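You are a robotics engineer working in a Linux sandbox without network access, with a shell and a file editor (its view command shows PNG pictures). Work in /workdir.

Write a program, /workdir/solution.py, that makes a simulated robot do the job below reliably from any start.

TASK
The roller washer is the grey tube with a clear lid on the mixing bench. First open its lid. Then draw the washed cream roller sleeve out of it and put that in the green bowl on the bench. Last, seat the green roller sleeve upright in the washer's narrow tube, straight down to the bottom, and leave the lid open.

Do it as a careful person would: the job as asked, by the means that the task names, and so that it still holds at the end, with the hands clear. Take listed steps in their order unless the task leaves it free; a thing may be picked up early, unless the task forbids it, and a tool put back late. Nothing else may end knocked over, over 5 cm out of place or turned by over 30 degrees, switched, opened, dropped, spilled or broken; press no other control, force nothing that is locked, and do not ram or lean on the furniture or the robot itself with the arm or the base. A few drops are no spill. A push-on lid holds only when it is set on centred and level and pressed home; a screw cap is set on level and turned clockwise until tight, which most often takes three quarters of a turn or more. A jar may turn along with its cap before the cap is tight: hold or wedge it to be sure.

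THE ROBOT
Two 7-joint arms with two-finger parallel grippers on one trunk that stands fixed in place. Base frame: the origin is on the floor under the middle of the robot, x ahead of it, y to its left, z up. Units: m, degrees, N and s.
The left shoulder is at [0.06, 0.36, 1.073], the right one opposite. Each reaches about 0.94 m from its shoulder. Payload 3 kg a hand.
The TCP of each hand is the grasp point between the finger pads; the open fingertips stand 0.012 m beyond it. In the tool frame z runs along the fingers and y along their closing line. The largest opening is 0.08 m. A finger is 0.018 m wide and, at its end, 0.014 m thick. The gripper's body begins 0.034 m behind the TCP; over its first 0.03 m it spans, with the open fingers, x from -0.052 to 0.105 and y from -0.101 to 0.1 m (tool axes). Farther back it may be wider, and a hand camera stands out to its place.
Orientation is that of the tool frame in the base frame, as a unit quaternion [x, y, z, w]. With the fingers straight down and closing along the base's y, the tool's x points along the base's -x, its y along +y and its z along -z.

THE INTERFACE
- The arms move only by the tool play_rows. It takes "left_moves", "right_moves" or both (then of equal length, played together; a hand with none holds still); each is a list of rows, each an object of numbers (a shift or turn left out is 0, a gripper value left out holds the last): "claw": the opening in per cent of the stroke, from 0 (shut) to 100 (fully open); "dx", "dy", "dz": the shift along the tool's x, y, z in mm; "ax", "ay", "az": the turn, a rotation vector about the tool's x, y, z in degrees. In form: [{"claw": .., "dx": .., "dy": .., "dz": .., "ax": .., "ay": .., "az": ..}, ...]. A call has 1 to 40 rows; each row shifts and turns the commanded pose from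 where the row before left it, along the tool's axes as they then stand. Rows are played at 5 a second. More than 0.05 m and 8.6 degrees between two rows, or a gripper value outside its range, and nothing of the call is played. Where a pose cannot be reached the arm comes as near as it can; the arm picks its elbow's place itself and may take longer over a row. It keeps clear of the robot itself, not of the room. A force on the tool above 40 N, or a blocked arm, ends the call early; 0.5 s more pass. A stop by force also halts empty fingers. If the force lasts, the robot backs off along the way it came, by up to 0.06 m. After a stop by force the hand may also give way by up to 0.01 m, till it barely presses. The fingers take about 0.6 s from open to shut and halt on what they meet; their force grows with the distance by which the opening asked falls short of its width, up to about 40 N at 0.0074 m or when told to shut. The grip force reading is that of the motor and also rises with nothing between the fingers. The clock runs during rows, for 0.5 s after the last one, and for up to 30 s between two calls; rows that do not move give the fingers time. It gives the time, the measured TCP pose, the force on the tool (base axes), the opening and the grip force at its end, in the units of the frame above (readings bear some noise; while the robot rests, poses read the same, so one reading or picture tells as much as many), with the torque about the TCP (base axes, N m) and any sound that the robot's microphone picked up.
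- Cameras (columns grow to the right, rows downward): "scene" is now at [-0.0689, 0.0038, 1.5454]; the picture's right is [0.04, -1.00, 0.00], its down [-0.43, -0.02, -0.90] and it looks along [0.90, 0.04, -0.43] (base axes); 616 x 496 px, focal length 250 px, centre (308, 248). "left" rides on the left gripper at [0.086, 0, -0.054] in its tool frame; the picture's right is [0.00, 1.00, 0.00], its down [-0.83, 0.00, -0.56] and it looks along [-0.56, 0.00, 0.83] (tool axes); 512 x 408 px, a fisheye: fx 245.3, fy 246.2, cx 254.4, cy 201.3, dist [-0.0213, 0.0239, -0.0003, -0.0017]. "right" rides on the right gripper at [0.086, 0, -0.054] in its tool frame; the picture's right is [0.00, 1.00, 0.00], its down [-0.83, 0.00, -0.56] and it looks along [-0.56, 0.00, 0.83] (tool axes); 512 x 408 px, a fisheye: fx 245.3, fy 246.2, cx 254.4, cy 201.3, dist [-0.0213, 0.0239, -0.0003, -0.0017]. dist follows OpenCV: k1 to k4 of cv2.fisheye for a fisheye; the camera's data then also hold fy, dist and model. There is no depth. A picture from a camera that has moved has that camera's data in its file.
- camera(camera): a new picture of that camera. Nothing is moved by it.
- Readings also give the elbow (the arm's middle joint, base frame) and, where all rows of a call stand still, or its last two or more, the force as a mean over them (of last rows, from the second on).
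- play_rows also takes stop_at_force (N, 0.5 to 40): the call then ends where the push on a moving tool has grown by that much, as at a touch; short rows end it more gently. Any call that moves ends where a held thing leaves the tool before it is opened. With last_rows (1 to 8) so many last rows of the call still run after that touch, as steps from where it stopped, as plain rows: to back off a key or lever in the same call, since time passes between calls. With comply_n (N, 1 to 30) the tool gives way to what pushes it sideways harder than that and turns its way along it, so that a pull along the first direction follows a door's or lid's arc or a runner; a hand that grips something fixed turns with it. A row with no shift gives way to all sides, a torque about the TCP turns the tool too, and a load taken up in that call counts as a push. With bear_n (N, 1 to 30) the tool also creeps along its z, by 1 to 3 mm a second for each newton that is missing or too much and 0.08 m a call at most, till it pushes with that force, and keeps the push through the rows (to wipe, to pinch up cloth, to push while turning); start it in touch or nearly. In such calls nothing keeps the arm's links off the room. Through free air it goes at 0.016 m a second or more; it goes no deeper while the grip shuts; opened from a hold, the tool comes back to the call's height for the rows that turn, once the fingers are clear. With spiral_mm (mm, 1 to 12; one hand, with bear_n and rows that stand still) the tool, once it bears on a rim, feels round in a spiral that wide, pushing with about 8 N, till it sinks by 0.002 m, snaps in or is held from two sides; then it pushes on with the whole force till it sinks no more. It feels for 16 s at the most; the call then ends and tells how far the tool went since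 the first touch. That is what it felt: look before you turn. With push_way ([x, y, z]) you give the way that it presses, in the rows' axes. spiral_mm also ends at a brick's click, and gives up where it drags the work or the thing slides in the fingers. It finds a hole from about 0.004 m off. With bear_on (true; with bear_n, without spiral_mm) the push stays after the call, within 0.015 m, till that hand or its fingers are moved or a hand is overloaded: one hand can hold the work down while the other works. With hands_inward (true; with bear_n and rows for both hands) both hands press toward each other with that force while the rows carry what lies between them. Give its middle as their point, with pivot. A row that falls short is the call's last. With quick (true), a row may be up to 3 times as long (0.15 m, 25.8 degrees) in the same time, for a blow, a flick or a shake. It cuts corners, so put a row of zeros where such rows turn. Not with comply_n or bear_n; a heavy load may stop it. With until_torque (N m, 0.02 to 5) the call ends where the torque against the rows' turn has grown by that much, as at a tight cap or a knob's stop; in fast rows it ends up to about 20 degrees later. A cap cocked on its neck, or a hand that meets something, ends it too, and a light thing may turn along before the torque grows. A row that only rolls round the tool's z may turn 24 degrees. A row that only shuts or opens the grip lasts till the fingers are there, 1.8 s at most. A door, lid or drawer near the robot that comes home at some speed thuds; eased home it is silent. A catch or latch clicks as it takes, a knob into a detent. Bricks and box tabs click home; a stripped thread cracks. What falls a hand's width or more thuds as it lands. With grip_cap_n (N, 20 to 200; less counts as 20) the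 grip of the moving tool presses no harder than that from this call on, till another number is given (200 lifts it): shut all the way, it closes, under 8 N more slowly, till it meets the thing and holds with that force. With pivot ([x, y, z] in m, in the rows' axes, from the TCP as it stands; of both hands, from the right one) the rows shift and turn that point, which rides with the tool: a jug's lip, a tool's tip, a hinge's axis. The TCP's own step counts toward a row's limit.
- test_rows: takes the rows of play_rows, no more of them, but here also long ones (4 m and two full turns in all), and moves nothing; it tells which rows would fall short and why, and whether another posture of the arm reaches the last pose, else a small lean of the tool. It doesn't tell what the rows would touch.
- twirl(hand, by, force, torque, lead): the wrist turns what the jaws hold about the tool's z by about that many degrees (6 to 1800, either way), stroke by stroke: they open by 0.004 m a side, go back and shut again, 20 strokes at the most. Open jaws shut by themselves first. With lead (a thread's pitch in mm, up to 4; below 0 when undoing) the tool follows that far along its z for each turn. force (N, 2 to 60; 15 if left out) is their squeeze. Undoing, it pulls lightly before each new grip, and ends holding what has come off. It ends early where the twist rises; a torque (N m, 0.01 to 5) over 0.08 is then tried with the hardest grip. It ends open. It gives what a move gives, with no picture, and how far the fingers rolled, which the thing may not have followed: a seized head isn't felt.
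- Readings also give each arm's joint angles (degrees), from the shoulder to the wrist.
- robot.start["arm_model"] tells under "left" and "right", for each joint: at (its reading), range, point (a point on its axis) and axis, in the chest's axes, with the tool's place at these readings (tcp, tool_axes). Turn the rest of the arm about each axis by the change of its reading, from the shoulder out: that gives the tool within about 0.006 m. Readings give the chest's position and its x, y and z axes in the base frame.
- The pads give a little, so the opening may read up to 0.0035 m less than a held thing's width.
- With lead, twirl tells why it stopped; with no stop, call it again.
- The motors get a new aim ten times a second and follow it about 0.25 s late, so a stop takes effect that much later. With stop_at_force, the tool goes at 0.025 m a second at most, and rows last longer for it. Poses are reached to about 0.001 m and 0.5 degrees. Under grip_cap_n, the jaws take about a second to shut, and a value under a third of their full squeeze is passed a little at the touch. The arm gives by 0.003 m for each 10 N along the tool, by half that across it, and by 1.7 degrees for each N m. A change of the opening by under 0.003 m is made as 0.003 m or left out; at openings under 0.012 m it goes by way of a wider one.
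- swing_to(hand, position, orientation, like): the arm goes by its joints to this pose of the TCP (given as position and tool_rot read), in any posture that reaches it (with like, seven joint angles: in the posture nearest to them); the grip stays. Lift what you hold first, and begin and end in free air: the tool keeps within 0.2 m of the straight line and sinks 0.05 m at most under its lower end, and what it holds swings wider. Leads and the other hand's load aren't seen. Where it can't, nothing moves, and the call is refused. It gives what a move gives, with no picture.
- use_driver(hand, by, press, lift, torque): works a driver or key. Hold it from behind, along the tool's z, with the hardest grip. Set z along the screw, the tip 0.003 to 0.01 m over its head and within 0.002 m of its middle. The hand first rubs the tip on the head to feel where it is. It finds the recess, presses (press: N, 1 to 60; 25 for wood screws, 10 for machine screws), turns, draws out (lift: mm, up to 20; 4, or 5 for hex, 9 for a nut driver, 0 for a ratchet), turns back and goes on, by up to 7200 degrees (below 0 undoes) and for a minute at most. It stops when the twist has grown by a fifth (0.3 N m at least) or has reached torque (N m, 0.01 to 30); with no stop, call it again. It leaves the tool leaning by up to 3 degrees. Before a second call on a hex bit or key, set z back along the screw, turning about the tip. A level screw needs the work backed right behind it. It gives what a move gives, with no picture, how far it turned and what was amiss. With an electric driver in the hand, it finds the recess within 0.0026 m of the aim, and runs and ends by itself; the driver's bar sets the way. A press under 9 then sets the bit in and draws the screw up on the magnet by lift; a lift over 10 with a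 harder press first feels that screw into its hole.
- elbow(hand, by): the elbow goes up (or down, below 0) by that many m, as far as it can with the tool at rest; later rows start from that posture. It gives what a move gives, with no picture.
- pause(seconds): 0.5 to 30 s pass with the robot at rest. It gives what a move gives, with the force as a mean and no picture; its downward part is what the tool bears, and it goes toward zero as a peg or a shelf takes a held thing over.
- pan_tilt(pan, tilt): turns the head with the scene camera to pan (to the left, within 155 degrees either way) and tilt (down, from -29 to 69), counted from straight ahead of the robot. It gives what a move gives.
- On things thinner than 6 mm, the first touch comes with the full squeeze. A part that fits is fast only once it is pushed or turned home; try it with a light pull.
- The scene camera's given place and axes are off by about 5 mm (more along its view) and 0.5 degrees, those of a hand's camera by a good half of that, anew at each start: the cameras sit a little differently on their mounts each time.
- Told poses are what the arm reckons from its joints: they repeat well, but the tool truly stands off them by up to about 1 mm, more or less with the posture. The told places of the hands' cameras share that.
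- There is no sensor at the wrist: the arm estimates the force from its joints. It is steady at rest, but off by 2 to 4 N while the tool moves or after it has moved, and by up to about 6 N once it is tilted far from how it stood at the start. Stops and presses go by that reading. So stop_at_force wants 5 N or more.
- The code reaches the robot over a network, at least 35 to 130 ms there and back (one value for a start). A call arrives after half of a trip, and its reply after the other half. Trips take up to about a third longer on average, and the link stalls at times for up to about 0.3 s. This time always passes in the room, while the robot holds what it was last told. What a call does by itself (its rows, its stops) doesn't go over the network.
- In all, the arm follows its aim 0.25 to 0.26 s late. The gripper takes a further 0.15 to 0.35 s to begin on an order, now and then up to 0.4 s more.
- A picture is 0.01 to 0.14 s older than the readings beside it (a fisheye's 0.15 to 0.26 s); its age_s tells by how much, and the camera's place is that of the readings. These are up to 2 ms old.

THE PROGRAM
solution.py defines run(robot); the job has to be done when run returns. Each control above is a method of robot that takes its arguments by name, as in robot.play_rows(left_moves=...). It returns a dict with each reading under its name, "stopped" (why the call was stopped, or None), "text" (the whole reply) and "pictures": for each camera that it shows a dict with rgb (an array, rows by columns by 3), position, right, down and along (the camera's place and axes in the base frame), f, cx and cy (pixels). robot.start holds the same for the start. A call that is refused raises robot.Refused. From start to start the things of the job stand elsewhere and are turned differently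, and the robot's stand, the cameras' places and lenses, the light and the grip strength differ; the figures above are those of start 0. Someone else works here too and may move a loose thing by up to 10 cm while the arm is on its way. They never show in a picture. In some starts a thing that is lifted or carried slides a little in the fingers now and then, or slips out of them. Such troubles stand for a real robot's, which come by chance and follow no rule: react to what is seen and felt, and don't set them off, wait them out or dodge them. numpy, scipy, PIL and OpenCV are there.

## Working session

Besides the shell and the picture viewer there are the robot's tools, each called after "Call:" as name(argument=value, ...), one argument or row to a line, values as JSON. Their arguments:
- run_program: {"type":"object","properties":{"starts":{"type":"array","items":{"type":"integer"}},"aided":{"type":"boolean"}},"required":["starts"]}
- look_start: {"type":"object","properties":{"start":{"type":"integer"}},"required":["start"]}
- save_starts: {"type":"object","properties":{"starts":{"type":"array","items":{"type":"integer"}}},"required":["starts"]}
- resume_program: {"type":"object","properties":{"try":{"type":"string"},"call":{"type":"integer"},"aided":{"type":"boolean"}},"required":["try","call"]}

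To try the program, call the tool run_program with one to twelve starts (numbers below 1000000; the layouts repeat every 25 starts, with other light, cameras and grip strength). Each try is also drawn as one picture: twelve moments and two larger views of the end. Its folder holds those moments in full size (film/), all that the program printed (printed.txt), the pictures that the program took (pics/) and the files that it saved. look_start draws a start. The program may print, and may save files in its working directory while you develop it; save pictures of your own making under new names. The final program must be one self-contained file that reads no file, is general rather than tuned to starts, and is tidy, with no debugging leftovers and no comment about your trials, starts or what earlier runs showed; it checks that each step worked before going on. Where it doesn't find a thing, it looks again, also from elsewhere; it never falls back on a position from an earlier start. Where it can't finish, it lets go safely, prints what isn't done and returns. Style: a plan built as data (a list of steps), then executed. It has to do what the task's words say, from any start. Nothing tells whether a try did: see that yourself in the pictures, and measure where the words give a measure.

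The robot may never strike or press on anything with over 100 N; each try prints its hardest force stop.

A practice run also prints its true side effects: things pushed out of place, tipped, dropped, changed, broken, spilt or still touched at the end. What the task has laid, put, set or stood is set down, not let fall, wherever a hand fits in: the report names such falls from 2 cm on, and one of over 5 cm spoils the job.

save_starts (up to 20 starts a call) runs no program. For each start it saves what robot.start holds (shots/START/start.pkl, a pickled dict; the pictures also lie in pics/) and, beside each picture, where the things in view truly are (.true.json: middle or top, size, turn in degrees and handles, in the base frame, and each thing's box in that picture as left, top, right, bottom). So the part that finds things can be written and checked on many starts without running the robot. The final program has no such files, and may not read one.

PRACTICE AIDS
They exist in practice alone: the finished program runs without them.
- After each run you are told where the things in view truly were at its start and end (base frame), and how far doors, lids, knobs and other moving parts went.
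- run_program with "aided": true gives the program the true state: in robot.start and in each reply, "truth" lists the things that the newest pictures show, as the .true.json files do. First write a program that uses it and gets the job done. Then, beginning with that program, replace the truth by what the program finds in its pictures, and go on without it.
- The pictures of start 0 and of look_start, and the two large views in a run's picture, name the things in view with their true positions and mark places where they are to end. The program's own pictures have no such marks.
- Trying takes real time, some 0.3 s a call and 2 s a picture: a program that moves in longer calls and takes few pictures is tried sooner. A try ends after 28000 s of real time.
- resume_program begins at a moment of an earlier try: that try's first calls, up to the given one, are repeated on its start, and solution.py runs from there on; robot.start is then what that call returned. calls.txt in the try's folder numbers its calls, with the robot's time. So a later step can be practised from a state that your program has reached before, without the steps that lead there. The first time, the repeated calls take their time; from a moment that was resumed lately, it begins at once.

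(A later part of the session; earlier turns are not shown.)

```bash
cd /workdir && ls && cat mk.sh && wc -l src/* && cat src/a_head.py src/b_see.py
```

```text
P.py
col.py
dmp.py
e1.py
e2.py
e3.py
final.py
kin.py
lib.py
mk.sh
mont.py
mounts.pkl
old
ov1.py
p1.py
p2.py
p3.py
p4.py
p5.py
p6.py
p7.py
p8.py
p9.py
pics
q1.py
runs
shots
show.py
solution.py
src
start0
t1.py
t2.py
t3.py
t4.py
tile.py
v
vis.py
cd /workdir; cat src/a_head.py src/b_see.py src/c_plan.py src/d_hand.py src/e_job.py > final.py; cp final.py solution.py
for f in "$@"; do cat src/$f.py >> solution.py; done; python -c "import ast;ast.parse(open('solution.py').read())"; wc -l final.py
  166 src/a_head.py
  302 src/b_see.py
  220 src/c_plan.py
   85 src/d_hand.py
   58 src/dev.py
  273 src/e_job.py
 1104 total
"""Open the roller washer, put the cream sleeve in the bowl, seat the green sleeve.

One hand does the job with its camera on the far side, where it looks down on
the work.  Things are found by laying their known outlines on the pictures, and
the hand's poses are chosen for reach and for clearance from all on the bench.
Units are metres, degrees and newtons, in the robot's base frame.
"""
from collections import namedtuple
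from contextlib import suppress
from copy import copy
from functools import partial
from itertools import product

import cv2
import numpy as np
from scipy.optimize import least_squares
from scipy.spatial.transform import Rotation

UP = np.array([0.0, 0.0, 1.0])

# Sizes and heights of the things.
BENCH_Z = 0.82
SLEEVE_R, SLEEVE_LEN, CAP_R = 0.027, 0.12, 0.026
BOWL_R, BOWL_RIM_Z, BOWL_FLOOR_Z = 0.068, 0.906, 0.824
BOWL_WALL = [(BOWL_R, BOWL_RIM_Z), (0.0596, 0.855), (0.035, 0.822)]
TUBE_R, TUBE_BORE, TUBE_RIM_Z, TUBE_FLOOR_Z = 0.048, 0.041, 0.938, 0.856
PLATE_HALF, PLATE_Z = (0.0765, 0.096), 0.859

# The washer's own frame lies under the tube's axis, with x towards the wall.
# Its fixtures are cylinders: one end, the other end, the radius.
FIXTURES = [
    ((0, 0, BENCH_Z - 0.1), (0, 0, BENCH_Z - 0.008), 1.0),          # bench
    ((-0.057, -0.096, 0.84), (-0.057, 0.096, 0.84), 0.021),         # plate, front
    ((-0.076, 0.077, 0.84), (0.076, 0.077, 0.84), 0.021),           # plate, left
    ((-0.076, -0.077, 0.84), (0.076, -0.077, 0.84), 0.021),         # plate, right
    ((0, 0, BENCH_Z), (0, 0, TUBE_RIM_Z), TUBE_R),                  # tube
    ((0, -0.09, 0.84), (0, -0.36, 0.92), 0.022),                    # drain hose
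    ((-0.042, 0.085, 0.89), (-0.042, 0.085, 0.962), 0.009),         # valve handle
    ((0, 0.04, 0.9), (0, 0.138, 0.9), 0.014),                       # valve
    ((0, 0.13, 0.9), (0.35, 0.13, 0.9), 0.008),                     # supply pipe
    ((0.098, 0.24, 1.126), (0.098, 0.24, 1.205), 0.009),            # doser's stopcock
    ((0.124, 0.19, 1.19), (0.124, 0.28, 1.19), 0.014),              # its body
    ((0.088, 0.275, 1.16), (0.088, 0.52, 1.16), 0.034),             # doser, lower edge
    ((0.135, 0.275, 1.205), (0.135, 0.52, 1.205), 0.082),           # doser
]

# Points of the lid are given from its hinge, with the lid shut.
HINGE = np.array([0.054, 0.0, TUBE_RIM_Z])
LID_PARTS = [((-0.054, 0, 0), (-0.054, 0, 0.065), 0.052),
             ((-0.125, -0.027, 0.042), (-0.125, 0.027, 0.042), 0.014)]
HANDLE_R = 0.0045
HANDLE_HALF = [(-0.108, 0.022), (-0.112, 0.022), (-0.116, 0.022), (-0.12, 0.022),
               (-0.124, 0.022), (-0.128, 0.0205), (-0.1315, 0.018), (-0.134, 0.0135),
               (-0.1345, 0.009), (-0.1345, 0.003)]
HANDLE_LINE = np.array([(x, side * y, 0.042) for side in (1, -1) for x, y in HANDLE_HALF[::side]])
HANDLE_GRIP = np.array([-0.120, 0.0, 0.042])
RIM_PUSH = np.array([-0.070, 0.046, 0.0])
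LID_PULLED, LID_OPEN, LID_OPEN_ENOUGH = 76.0, 117.0, 110.0

GRIP_DEPTH = 0.018                  # the pads take a sleeve this far from its end
GRIP_WIDTHS = (0.047, 0.059)        # the opening on a sleeve, and across the lid's handle

Pose = namedtuple("Pose", "p R")
Sleeve = namedtuple("Sleeve", "centre axis")


class Trouble(Exception):
    """A step cannot go on as it was meant to."""


class Slipped(Trouble):
    """What the fingers held has left them."""


# ------------------------------------------------------------------ geometry

def dot(a, b):
    return np.sum(a * b, axis=-1, keepdims=True)


def length(v):
    return np.sqrt(dot(v, v))


def unit(v):
    v = np.asarray(v, float)
    return v / np.maximum(length(v), 1e-12)


def apart(a, b):
    """The distance between two points, seen from above."""
    return np.hypot(a[0] - b[0], a[1] - b[1])


def turn(axis, degrees):
    return Rotation.from_rotvec(unit(axis) * np.radians(degrees)).as_matrix()


def level(heading):
    return np.array([np.cos(np.radians(heading)), np.sin(np.radians(heading)), 0.0])


def heading_of(way):
    return np.degrees(np.arctan2(way[1], way[0]))


def at_height(point, z):
    return np.array([point[0], point[1], z])


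def spun(points, degrees, i, j):
    """Points turned from axis i towards axis j, by one angle or by each of many."""
    angle = np.radians(degrees)[..., None]
    parts = list(np.moveaxis(np.atleast_2d(points), -1, 0))
    parts[i], parts[j] = (parts[i] * np.cos(angle) - parts[j] * np.sin(angle),
                          parts[i] * np.sin(angle) + parts[j] * np.cos(angle))
    return np.stack(np.broadcast_arrays(*parts), axis=-1)


def on_washer(washer, points):
    """Rows of points from the frame of a washer (x, y, yaw), or of each of many."""
    return spun(points, washer[..., 2], 0, 1) + washer[..., None, :] * (1, 1, 0)


def on_lid(washer, points, angle):
    """Where points of the lid are when it stands open by an angle."""
    return on_washer(washer, spun(points, angle, 2, 0) + HINGE)


def tool_axes(tilt, heading):
    """Fingers tilted from straight down towards a heading, the camera on that side."""
    ahead, left = level(heading), level(heading + 90)
    return turn(left, -tilt) @ np.column_stack([ahead, -left, -UP])


def angle_between(a, b):
    return np.degrees(Rotation.from_matrix(a.R.T @ b.R).magnitude())


def between(a, b, count):
    """Poses in equal steps from a (left out) to b."""
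    spin = Rotation.from_matrix(a.R.T @ b.R).as_rotvec()
    shares = np.arange(1, count + 1) / count
    turns = Rotation.from_rotvec(np.outer(shares, spin)).as_matrix()
    return [Pose(a.p + s * (b.p - a.p), a.R @ t) for s, t in zip(shares, turns)]


def shifted(pose, by):
    return Pose(pose.p + by, pose.R)


def ends(sleeve):
    half = sleeve.axis * SLEEVE_LEN / 2
    return sleeve.centre - half, sleeve.centre + half


def upright(sleeve):
    return sleeve.axis[2] > 0.99


def in_hand(pose, sleeve):
    """A sleeve in the tool frame, with its axis towards the end that is gripped."""
    centre, axis = pose.R.T @ (sleeve.centre - pose.p), pose.R.T @ sleeve.axis
    return Sleeve(centre * (1, 0, 1), unit(axis * (1, 0, 1)) * -np.sign(centre @ axis))


# -------------------------------------------------------------------- seeing

# Surfaces as (lightness, warmth, greenness) against plain grey, and how far each may stray.
COLOURS = {
    "green": ((-0.5, 0.02, 0.18), (0.8, 0.17, 0.075)),
    "cream": ((-0.2, 0.26, 0.03), (0.9, 0.12, 0.07)),
    "cap": ((-0.4, -0.03, -0.015), (1.5, 0.13, 0.06)),
    "bowl": ((-0.9, -0.1, 0.6), (1.5, 0.75, 0.36)),
    "steel": ((-0.4, -0.14, 0.04), (0.9, 0.14, 0.07)),
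    "black": ((-1.2, -0.02, 0.0), (0.8, 0.2, 0.09)),
    "blue": ((-0.6, -0.8, 0.05), (1.0, 0.5, 0.15)),
    "red": ((-0.6, 0.8, -0.55), (1.0, 0.6, 0.4)),
}

# A line of a thing's outline, points on the side where the thing is, and its colour there.
Edge = namedtuple("Edge", "view points inner colour")


class View:
    """A picture in balanced colours, with its camera's place and lens."""

    def __init__(self, picture):
        self.lens = picture
        self.eye = np.array(picture["position"])
        self.axes = np.column_stack([picture[name] for name in ("right", "down", "along")])
        self.fisheye = picture.get("model") == "fisheye"
        rgb = cv2.GaussianBlur(np.asarray(picture["rgb"], np.float32), (0, 0), 0.7)
        red, green, blue = np.log(rgb + 8).transpose(2, 0, 1)
        colours = np.dstack([(red + green + blue) / 3, red - blue,
                             green - 0.67 * red - 0.33 * blue])
        # The gripper's body lies at the foot of a hand's picture, the wall atop the head's.
        grey = colours[-10:-2, 120:390] if self.fisheye else colours[20:200, 150:470]
        self.colours = colours - np.median(grey, axis=(0, 1))

    def remounted(self, mount):
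        """The view with its camera shifted and turned (radians) in its own axes."""
        view = copy(self)
        view.eye = self.eye + self.axes @ mount[:3]
        view.axes = self.axes @ Rotation.from_rotvec(mount[3:]).as_matrix()
        return view

    def project(self, points):
        lens, seen = self.lens, (points - self.eye) @ self.axes
        across, depth = seen[..., :2], seen[..., 2:]
        if self.fisheye:
            off = length(across) + 1e-9
            angle = np.minimum(np.arctan2(off, depth), 1.5)
            across = across / off * angle * np.polyval([*lens["dist"][::-1], 1], angle ** 2)
        else:
            across = across / np.maximum(depth, 0.01)
        return across * (lens["f"], lens.get("fy", lens["f"])) + (lens["cx"], lens["cy"])

    def covers(self, pixels):
        size = np.array(self.colours.shape[1::-1])
        inside = np.all((pixels > 3) & (pixels < size - 4), axis=-1)
        return inside & (length(pixels - size / 2)[..., 0] < 255) if self.fisheye else inside

    def sample(self, pixels):
        flat = np.asarray(pixels, np.float32).reshape(-1, 2)
        rows = np.resize(flat, (-(-len(flat) // 1024), 1024, 2))
        colours = cv2.remap(self.colours, rows, None, cv2.INTER_LINEAR)
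        return colours.reshape(-1, 3)[:len(flat)].reshape(*pixels.shape[:-1], 3)


def likeness(colours, name):
    middle, spread = COLOURS[name]
    return 1 / (1 + np.sum(((colours - middle) / spread) ** 2, axis=-1) ** 2)


def contrast(a, b):
    return length((a - b) * (0.5, 1.0, 1.5))[..., 0]


def trace(edge, margin):
    """An edge's pixels and outward normals, a margin in pixels, and the room inside."""
    view = edge.view
    pixels = view.project(edge.points)
    normals = unit(np.gradient(pixels, axis=-2)[..., ::-1] * (1, -1))
    room = dot(pixels - view.project(edge.inner), normals)
    gap = np.maximum(margin * view.lens["f"] / length(edge.points - view.eye), 2.0)
    return pixels, normals * np.sign(room), gap, np.abs(room)


def agreement(edges, margin=0.002):
    """The share of an outline that has its own colour inside and another outside."""
    votes = []
    for edge in edges:
        pixels, normals, gap, room = trace(edge, margin)
        inside = edge.view.sample(pixels - normals * np.minimum(gap, room))
        outside = edge.view.sample(pixels + normals * gap)
        votes.append(likeness(inside, edge.colour) * edge.view.covers(pixels)
                     * np.minimum(contrast(inside, outside) / 0.25, 1))
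    return np.concatenate(votes, axis=-1).mean(axis=-1)


def snap(edge, reach):
    """The picture's best border near each point of an edge: pixels, and weighted normals."""
    pixels, normals, gap, room = trace(edge, reach)
    shares = np.linspace(-1, 1, 25)
    spots, out = pixels[:, None] + (gap * shares)[..., None] * normals[:, None], normals[:, None]
    sample = edge.view.sample
    strength = (contrast(sample(spots - out), sample(spots + out)) * (1 - 0.4 * shares ** 2)
                * likeness(sample(spots - np.minimum(room, 2.5)[..., None] * out), edge.colour))
    best = spots[np.arange(len(spots)), strength.argmax(axis=1)]
    weights = np.minimum(strength.max(axis=1) / 0.12, 1) * edge.view.covers(best)
    return best, normals * weights[:, None]


def fit(outline, guess, spread, reaches=(0.008, 0.004, 0.002)):
    """The values, within some spread of a guess, that lay an outline on the pictures."""
    values = guess = np.asarray(guess, float)
    for reach in reaches:
        marks = [snap(edge, reach) for edge in outline(values)]

        def misses(trial):
            errors = np.concatenate([dot(edge.view.project(edge.points) - spots, normals)[:, 0]
                                     for edge, (spots, normals) in zip(outline(trial), marks)])
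            softened = errors / (1 + (errors / (500 * reach)) ** 2) ** 0.35
            return np.concatenate([softened, 2 * (trial - guess) / spread])

        values = least_squares(misses, values, x_scale=spread, max_nfev=12).x
    return values


def search(outline, guesses, spread, margin, keep=4):
    """The best of many guesses, fitted, and how well it agrees with the pictures."""
    guesses = np.asarray(guesses, float)
    scores = np.concatenate([agreement(outline(part), margin)
                             for part in np.array_split(guesses, 1 + len(guesses) // 2000)])
    found = []
    while len(found) < keep and scores.max() >= 0:
        guess = guesses[scores.argmax()]
        values = fit(outline, guess, spread, (margin, margin / 2, 0.002))
        found.append((float(agreement(outline(values))), values))
        scores[length((guesses - guess) / spread)[:, 0] < 1.5] = -1
    return max(found, key=lambda f: f[0])[::-1]


def grid(centre, reach, step, *rest):
    """Rows (x, y, ...) within some reach of a centre, with all choices of further values."""
    xs, ys = (np.arange(c - r, c + r + step / 2, step)
              for c, r in zip(centre, np.broadcast_to(reach, 2)))
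    return np.stack(np.meshgrid(xs, ys, *rest), axis=-1).reshape(-1, 2 + len(rest))


# Outlines: each takes the values of one pose, or rows of them for many poses at once.

def rod_outline(view, line, radius, colour):
    aside = radius * unit(np.cross(np.gradient(line, axis=-2), line - view.eye))
    return [Edge(view, line + sign * aside, line, colour) for sign in (-1, 1)]


def handle_outline(view, washer, angle):
    return rod_outline(view, on_lid(washer, HANDLE_LINE, angle), HANDLE_R, "black")


def plate_outline(view, washer):
    """Of each side of the plate the foot, or the top where that side is turned away."""
    corners = np.array([(1, 1, 0), (-1, 1, 0), (-1, -1, 0), (1, -1, 0)]) * (*PLATE_HALF, 0)
    middle, edges = on_washer(washer, BENCH_Z * UP), []
    for a, b in zip(corners, np.roll(corners, 1, axis=0)):
        line = on_washer(washer, np.linspace(a, b, 16)[1:-1] + BENCH_Z * UP)
        face = line.mean(axis=-2, keepdims=True)
        hidden = dot(view.eye - face, face - middle) < 0
        edges.append(Edge(view, line + hidden * (PLATE_Z - BENCH_Z) * UP, middle, "steel"))
    return edges


def washer_outline(view, washer):
    """What tells the washer from afar: its plate, valve handle and flow wheel."""
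    valve = on_washer(washer, np.linspace((-0.042, 0.085, 0.9), (-0.042, 0.085, 0.955), 14))
    wheel = on_washer(washer, np.linspace((-0.051, -0.008, 0.89), (-0.051, 0.008, 0.89), 8))
    return (plate_outline(view, washer) + rod_outline(view, valve, 0.007, "blue")
            + rod_outline(view, wheel, 0.004, "red"))


def bowl_outline(view, place):
    """All round the bowl, the lowest ring of its wall that shows, or else its rim."""
    middle = place[..., None, :] @ np.eye(2, 3) + BOWL_RIM_Z * UP
    front = unit((view.eye - middle) * (1, 1, 0))
    angles = np.linspace(0, 2 * np.pi, 56)[:, None]
    outward = front * np.cos(angles) + np.cross(UP, front) * np.sin(angles)
    line = middle + BOWL_R * outward
    for (r_above, z_above), (r, z) in zip(BOWL_WALL, BOWL_WALL[1:]):
        lower = middle + r * outward + (z - BOWL_RIM_Z) * UP
        facing = outward * (z_above - z) - (r_above - r) * UP
        line = np.where(dot(facing, view.eye - lower) > 0, lower, line)
    return [Edge(view, line, middle, "bowl")]


def sleeve_outline(view, colour, buried, values):
    """The nearer cap, then the side, of a sleeve (centre, axis) buried by some length."""
    centre, axis = values[..., None, :3], unit(values[..., None, 3:])
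    axis = axis * np.where(dot(view.eye - centre, axis) < 0, -1, 1)
    radial = view.eye - centre - dot(view.eye - centre, axis) * axis
    front = unit(radial)
    half = np.arccos(np.minimum(SLEEVE_R / length(radial), 0.9))

    def at(angle, height, radius=SLEEVE_R):
        outward = np.cos(angle) * front + np.sin(angle) * np.cross(axis, front)
        return centre + height * axis + radius * outward

    near, far = SLEEVE_LEN / 2 - 0.0026, buried - SLEEVE_LEN / 2 + 0.002
    sweep = np.linspace(-1, 1, 12)[:, None]
    heights = (near + far + 0.9 * sweep * (near - far)) / 2
    around = np.linspace(-np.pi, np.pi, 28)[:, None]
    edges = [Edge(view, at(around, near, CAP_R), at(around, near, 0), "cap"),
             Edge(view, at(-half, heights), at(0, heights), colour),
             Edge(view, at(half, heights), at(0, heights), colour),
             Edge(view, at(0.8 * half * sweep, near, CAP_R), at(0, far), colour),
             Edge(view, at(0.8 * half * sweep, far), at(0, near), colour)]
    return edges[:-1] if buried else edges


# Finding things in pictures: each of these gives None where its thing does not show.

def see_washer(view):
    guesses = grid((0.8, 0), (0.25, 0.7), 0.01, (-24, -12, 0, 12, 24))
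    washer, score = search(partial(washer_outline, view), guesses, (0.02, 0.02, 10), 0.01)
    return washer if score > 0.38 else None


def measure_washer(views, rough):
    """The shut washer's pose, and the error of the camera's mount, from opposite views."""
    def outline(seen, washer):
        return [edge for view in seen
                for edge in plate_outline(view, washer) + handle_outline(view, washer, 0.0)]

    def mounted(seen, values):
        return outline([view.remounted(values[3:]) for view in seen], values[:3])

    guesses = grid(rough, 0.045, 0.006, rough[2] + np.array([-5, 0, 5]))
    washer, _ = search(partial(outline, views), guesses, (0.01, 0.01, 4), 0.006)
    values = fit(partial(mounted, views), [*washer, *np.zeros(6)],
                 [0.01, 0.01, 4] + 3 * [0.004] + 3 * [0.008], (0.01, 0.006, 0.003, 0.002))
    if min(agreement(mounted([view], values)) for view in views) > 0.35:
        return values[:3], values[3:]
    return None


def see_lid(view, washer):
    (angle,), score = search(lambda a: handle_outline(view, washer, a[..., 0]),
                             np.arange(-2.0, 123.0)[:, None], (3,), 0.003, keep=2)
    return angle if score > 0.5 else None


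def see_bowl(view, washer):
    guesses = grid(washer, (0.3, 0.55), 0.012)
    place, score = search(partial(bowl_outline, view), guesses, (0.02, 0.02), 0.012)
    return place if score > 0.5 else None


def best_sleeve(view, name, guesses, spread, margin, buried=0.0):
    """The sleeve that fits best, and its score; none unless its side has the right colour."""
    outline = partial(sleeve_outline, view, name, buried)
    values, score = search(outline, guesses, spread, margin)
    axis = unit(values[3:]) * (1 if values[5] >= 0 else -1)
    return Sleeve(values[:3], axis), score * (agreement(outline(values)[1:]) > 0.35)


def coloured(view, name, guesses):
    """The guesses that have most of a sleeve's colour along their side."""
    centres, axes = guesses[:, None, :3], guesses[:, None, 3:]
    front = unit(view.eye - centres - dot(view.eye - centres, axes) * axes)
    pixels = view.project(centres + SLEEVE_R * front + axes * [[-0.04], [0], [0.04]])
    colour = likeness(view.sample(pixels), name) * view.covers(pixels)
    return guesses[np.argsort(-colour.mean(axis=1))[:6000]]


def see_sleeve(view, name, washer, bowl):
    """A sleeve that stands in the tube, in the bowl or on the bench, or else one that fell."""
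    def standing(centre, reach, floor):
        return grid(centre, reach, 0.005, [floor + SLEEVE_LEN / 2], [0], [0], [1])

    homes = [(standing(washer, 0.015, TUBE_FLOOR_Z), TUBE_RIM_Z - TUBE_FLOOR_Z),
             (standing(bowl, 0.02, BOWL_FLOOR_Z), 0.05),
             (coloured(view, name, standing(washer, (0.3, 0.55), BENCH_Z)), 0.0)]
    spread = (0.01, 0.01, 0.002, 0.004, 0.004, 0.004)
    sleeve, score = max((best_sleeve(view, name, guesses, spread, 0.005, buried)
                         for guesses, buried in homes), key=lambda found: found[1])
    if score > 0.55:
        return Sleeve(sleeve.centre, UP)
    fallen = []
    for (lean, z), heading in product(((90, 0.847), (90, 0.89), (70, 0.866), (35, 0.885)),
                                      range(0, 360, 15)):
        axis = turn(level(heading), lean) @ UP
        fallen.append(grid(washer, (0.3, 0.55), 0.012, [z], *axis[:, None]))
    sleeve, score = best_sleeve(view, name, coloured(view, name, np.vstack(fallen)),
                                3 * [0.015] + 3 * [0.2], 0.01)
    return sleeve if score > 0.5 else None


def see_held(view, name, pose, held):
    """A held sleeve in the tool frame, where it may have slid or swung between the pads."""
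    guesses = []
    for x, z, swing in grid((0, 0), (0.016, 0.024), 0.004, range(-24, 25, 4)):
        moved = pose.R @ turn((0, 1, 0), swing)
        guesses.append([*(pose.p + pose.R @ (x, 0, z) + moved @ held.centre), *moved @ held.axis])
    sleeve, score = best_sleeve(view, name, guesses, 3 * [0.006] + 3 * [0.08], 0.004)
    return in_hand(pose, sleeve) if score > 0.6 else None
```

```bash
cd /workdir && cat src/c_plan.py src/d_hand.py
```

```text
# ------------------------------------------------------------ choosing poses

def block(xs, ys, zs):
    return np.array(list(product(xs, ys, zs)), float)


def ring(centre, axis, radius, count):
    a = unit(np.cross(axis, (0.6, 0.48, 0.64)))
    b = np.cross(unit(axis), a)
    t = np.linspace(0, 2 * np.pi, count, endpoint=False)[:, None]
    return np.asarray(centre) + radius * (a * np.cos(t) + b * np.sin(t))


# Points on the hand's skin, in the tool frame.
HAND_SKIN = np.vstack([
    block((-0.02, 0.02), np.linspace(-0.1, 0.1, 11), (-0.034,)),
    block((-0.03, 0.03), np.linspace(-0.1, 0.1, 11), (-0.06, -0.095)),
    block((-0.052,), (-0.02, 0.0, 0.02), (-0.035, -0.062)),
    block((0.079, 0.105), (-0.014, 0.014), (-0.048, -0.076)),
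    block((0.045, 0.062), (0.0,), (-0.08,)),
    block((-0.009, 0.009), (-0.054, 0.054), (0.0,)),
    block((-0.01, 0.01), (-0.07, 0.07), (-0.02,)),
    *[ring((0, 0, z), UP, 0.05, 10) for z in (-0.12, -0.16, -0.21)],
    ring((-0.088, 0, -0.207), (1, 0, 0), 0.065, 10),
])


def sleeve_skin(held):
    foot = ends(held)[0]
    return np.vstack([ring(foot + held.axis * h, held.axis, SLEEVE_R, 12) for h in (0, 0.03, 0.06)])


def gap_to(cylinder, points):
    """Each point's distance from a cylinder, negative inside."""
    a, b, radius = cylinder
    rel = points - (a + b) / 2
    along = rel @ unit(b - a)
    outward = np.sqrt(np.maximum(np.sum(rel * rel, axis=-1) - along ** 2, 0)) - radius
    endward = np.abs(along) - np.linalg.norm(b - a) / 2
    return (np.hypot(np.maximum(outward, 0), np.maximum(endward, 0))
            + np.minimum(np.maximum(outward, endward), 0))


def skin_at(poses, skin=HAND_SKIN):
    return np.array([skin @ q.R.T + q.p for q in poses])


def crowding(points, cylinders, room=0.022):
    """A cost that grows as the points come nearer to the cylinders than the room."""
    return sum((max(room - gap_to(c, points).min(), 0) / 0.006) ** 2 for c in cylinders)


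def cheapest(options, cost):
    """The least cost, and the option that has it."""
    return min(((cost(option), option) for option in options), key=lambda pair: pair[0])


def lifted(pose, skin, z):
    """The pose raised, if need be, till no point of a skin is below a height."""
    return shifted(pose, UP * max(z - skin_at([pose], skin)[..., 2].min(), 0))


def holding(held, foot, heading, lean):
    """The tool pose that brings a held sleeve's foot over a point, and its lowest edge
    down to it, with its top leaning back and sideways by two angles."""
    left = np.array([0.0, -1.0, 0.0])
    own = np.column_stack([np.cross(left, held.axis), left, held.axis])
    tipped = turn(level(heading), lean[1]) @ turn(level(heading + 90), -lean[0])
    R = tipped @ turn(UP, heading) @ own.T
    edge = SLEEVE_R * np.sqrt(max(1 - tipped[2, 2] ** 2, 0))
    return Pose(foot + edge * UP - R @ ends(held)[0], R)


class Bench:
    """What is known of the things on the bench."""

    def __init__(self, washer):
        self.washer, self.lid, self.bowl = washer, 0.0, None
        self.sleeves = {"cream": Sleeve(at_height(washer, TUBE_FLOOR_Z + SLEEVE_LEN / 2), UP)}

    def point(self, *own):
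        return on_washer(self.washer, own)[0]

    def obstacles(self, but=None):
        found = [(*on_washer(self.washer, [a, b]), r) for a, b, r in FIXTURES]
        found += [(*on_lid(self.washer, [a, b], self.lid), r) for a, b, r in LID_PARTS]
        if self.bowl is not None:
            found.append((at_height(self.bowl, BENCH_Z), at_height(self.bowl, BOWL_RIM_Z), BOWL_R))
        return found + [(*ends(s), SLEEVE_R) for name, s in self.sleeves.items() if name != but]

    def goal(self, name):
        """The floor on which a sleeve is to stand, and the height of the rim around it."""
        if name == "cream":
            return at_height(self.bowl, BOWL_FLOOR_Z), BOWL_RIM_Z
        return at_height(self.washer, TUBE_FLOOR_Z), TUBE_RIM_Z

    def at_goal(self, name):
        sleeve, (floor, rim) = self.sleeves[name], self.goal(name)
        foot = ends(sleeve)[0]
        if name == "cream":
            return apart(foot, floor) < 0.045 and foot[2] < rim - 0.04
        return (upright(sleeve) and apart(foot, floor) < TUBE_BORE - 0.02
                and abs(foot[2] - floor[2]) < 0.006)


class Planner:
    """Chooses poses for one arm that it reaches with ease and that keep off the things."""

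    def __init__(self, side, bench):
        self.bench = bench
        self.inward = 1 if side == "right" else -1
        self.shoulder = np.array([0.06, -0.36 * self.inward, 1.073])

    def bearing(self, point):
        return heading_of(point - self.shoulder)

    def strain(self, poses):
        """How near the poses bring the arm, elbow up, to the end of its reach, to a
        straight wrist (where it would flip over) or to the end of the wrist's roll."""
        p, R = np.array([q.p for q in poses]), np.array([q.R for q in poses])
        x, y, z = R[..., 0], R[..., 1], R[..., 2]
        upper, fore, offset = 0.3266, 0.3928, x
        for _ in range(10):
            line = p - 0.207 * z - 0.088 * offset - self.shoulder
            span, line = length(line), unit(line)
            cosine = (fore ** 2 + span ** 2 - upper ** 2) / (2 * fore * span)
            slope = np.arccos(np.clip(cosine, -1, 1)) + np.radians(12.1)
            forearm = line * np.cos(slope) - unit(UP - line[:, 2:] * line) * np.sin(slope)
            offset = unit(offset + 0.7 * (unit(forearm - dot(forearm, z) * z) - offset))
        bend = np.degrees(np.arccos(np.clip(dot(forearm, z), -1, 1)))
        roll = self.inward * np.degrees(np.arctan2(dot(offset, y), dot(offset, x)))
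        excess = np.hstack([(span - 0.685) / 0.012, (20 - bend) / 5, (bend - 140) / 10,
                            (np.abs(roll + 80) - 90) / 6])
        return np.sum(np.maximum(excess, 0) ** 2, axis=1).max()

    def cost(self, poses, around):
        return self.strain(poses) + crowding(skin_at(poses), around)

    def headings(self, point, all_round=False):
        """Headings for the hand at a point, each with a small cost for being askew."""
        offs = [0, -10, 8, -20, 16, -32] + all_round * [*range(-45, -170, -15), 30, 45, 60]
        return [(self.bearing(point) + off * self.inward, abs(off) / 60) for off in offs]

    def descent(self, name, held, way):
        """The poses over a sleeve's goal and down in it, for a heading and two leans."""
        (floor, rim), (heading, high, low) = self.bench.goal(name), way
        return (holding(held, at_height(floor, rim + 0.016), heading, high),
                holding(held, floor, heading, low))

    def plan_descent(self, name, held):
        """The best way down to the goal.  Into the bowl a sleeve may go leaning."""
        floor, around = self.bench.goal(name)[0], self.bench.obstacles(but=name)
        lows = highs = [(0, 0)]
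        if name == "cream":
            lows = [(0, 0), (-8, 0), (8, 0), (15, 0), (0, 10), (0, -10), (11, 11)]
            highs = list(product((-8, 0, 10, 20, 30), (0, 10, 20, 30)))

        def cost(way):
            over, down = self.descent(name, held, way)
            return (self.cost([over, *between(over, down, 4)], around)
                    + np.hypot(*way[1]) / 30 + np.hypot(*way[2]) / 10)

        ways = []
        for heading, askew in self.headings(floor, all_round=abs(held.axis[0]) > 0.65):
            _, low = cheapest(lows, lambda lean: np.hypot(*lean) / 10
                              + self.cost([holding(held, floor, heading, lean)], around))
            price, way = cheapest([(heading, high, low) for high in highs], cost)
            ways.append((price + askew, way))
        return min(ways)

    def grips(self, sleeve):
        """Poses that take a sleeve by an end, each with a small cost for being awkward."""
        if upright(sleeve):
            point = ends(sleeve)[1] - GRIP_DEPTH * sleeve.axis
            return [(Pose(point, tool_axes(tilt, heading)), askew + abs(tilt - 15) / 100)
                    for heading, askew in self.headings(point) for tilt in (8, 15, 22, 30)]
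        grips = []
        for sign, about, tilt in product((1, -1), (0, 180), range(-30, 50, 10)):
            axis, R = sign * sleeve.axis, tool_axes(tilt, heading_of(sleeve.axis) + about)
            point = sleeve.centre + axis * (SLEEVE_LEN / 2 - GRIP_DEPTH) - 0.004 * R[:, 2]
            if axis[2] > -0.2 and axis @ R[:, 2] < -0.3:
                grips.append((Pose(point, R), 0.0))
        return grips

    def plan_grip(self, name):
        """The grip that is best both for taking a sleeve and for setting it down."""
        sleeve, around = self.bench.sleeves[name], self.bench.obstacles(but=name)
        later = {}

        def cost(option):
            grip, awkward = option
            held = in_hand(grip, sleeve)
            slant = round(held.axis[0], 2)
            if slant not in later:
                later[slant] = self.plan_descent(name, held)[0]
            column = [shifted(grip, UP * height) for height in (0, 0.03, 0.07, 0.11)]
            return self.cost(column, around) + awkward + later[slant]

        return cheapest(self.grips(sleeve), cost)[1][0]

    def route(self, start, end, name=None, held=None):
        """Poses from start to end, up and over the things, with or without a sleeve."""
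        around = self.bench.obstacles(but=name)
        load = sleeve_skin(held) if held else HAND_SKIN
        skin = np.vstack([load, HAND_SKIN])
        aside = Pose((start.p + end.p) / 2 - (0.06, 0, 0),
                     tool_axes(0, self.bearing(end.p) - 70 * self.inward))

        def cost(route):
            poses = [q for a, b in zip(route, route[1:]) for q in [a, *between(a, b, 7)]]
            return (self.cost(poses, around) + crowding(skin_at(poses, load), around, 0.016)
                    + 10 * sum(q.p[2] for q in route) + angle_between(start, route[1]) / 100
                    + angle_between(route[1], end) / 100)

        heights = (0.925, 0.956, 0.98, 1.02)
        routes = [[lifted(start, skin, a), lifted(station, skin, b), end] for a, b, station
                  in product(heights, heights, [*between(start, end, 4)[1:], aside])]
        return cheapest(routes, cost)


# -------------------------------------------------------------------- moving

class Hand:
    def __init__(self, robot, side):
        self.robot, self.side = robot, side
        self.inward = 1 if side == "right" else -1
        self.reply = robot.start
        self.mount = np.zeros(6)

    def read(self, name):
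        return self.reply[f"{self.side}_{name}"]

    @property
    def pose(self):
        return Pose(np.array(self.read("position")),
                    Rotation.from_quat(self.read("tool_rot")).as_matrix())

    def rest(self, seconds=0.5):
        self.reply = self.robot.pause(seconds=seconds)

    def look(self):
        picture = self.robot.camera(camera=self.side)["pictures"][self.side]
        return View(picture).remounted(self.mount)

    def play(self, rows, **options):
        """Play rows; tell why they were stopped, or None."""
        for first in range(0, len(rows), 40):
            moves = {f"{self.side}_moves": rows[first:first + 40]}
            self.reply = self.robot.play_rows(**moves, **options)
            if self.reply["stopped"]:
                break
        return self.reply["stopped"]

    def rows_through(self, poses, step):
        rows, now = [], self.pose
        for goal in poses:
            count = max(np.linalg.norm(goal.p - now.p) / step,
                        angle_between(now, goal) / (200 * step))
            for pose in between(now, goal, max(int(np.ceil(count)), 1)):
                shift = 1000 * now.R.T @ (pose.p - now.p)
                spin = Rotation.from_matrix(now.R.T @ pose.R).as_rotvec(degrees=True)
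                rows.append(dict(zip(("dx", "dy", "dz", "ax", "ay", "az"),
                                     map(float, (*shift, *spin)))))
                now = pose
        return rows

    def feel(self, *poses, step=0.01, touch=None):
        """Move through poses until something is met; tell whether it was."""
        options = {"stop_at_force": touch} if touch else {}
        stopped = self.play(self.rows_through(poses, step), **options)
        if stopped and "left the tool" in stopped:
            raise Slipped("the fingers lost their hold")
        return bool(stopped)

    def move(self, *poses, step=0.03, slack=0.008):
        """Move through free air, and check the arrival."""
        for _ in range(2):
            if self.feel(*poses, step=step):
                raise Trouble(f"the {self.side} arm was stopped: {self.reply['stopped']}")
            poses = poses[-1:]
            miss = np.linalg.norm(self.pose.p - poses[0].p) + angle_between(self.pose, poses[0]) / 1000
            if miss < slack / 3:
                return
        if miss > slack:
            raise Trouble(f"the {self.side} arm fell {miss:.3f} m short of a pose")

    def swing(self, pose, roll):
        """Go to a pose by the joints, with the elbow up and the wrist near a roll."""
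        self.reply = self.robot.swing_to(
            hand=self.side, position=pose.p.tolist(),
            orientation=Rotation.from_matrix(pose.R).as_quat().tolist(),
            like=[12, 0, 0, 120, -5, 40, roll])
        if self.reply["stopped"]:
            raise Trouble(f"the {self.side} arm was stopped: {self.reply['stopped']}")

    def shut(self, force=200):
        self.play([{"claw": 0}], grip_cap_n=force)

    def open(self):
        self.play([{"claw": 100}], grip_cap_n=200)

    def holds(self):
        return GRIP_WIDTHS[0] < self.read("width") < GRIP_WIDTHS[1] and self.read("grasp_force") > 8
```

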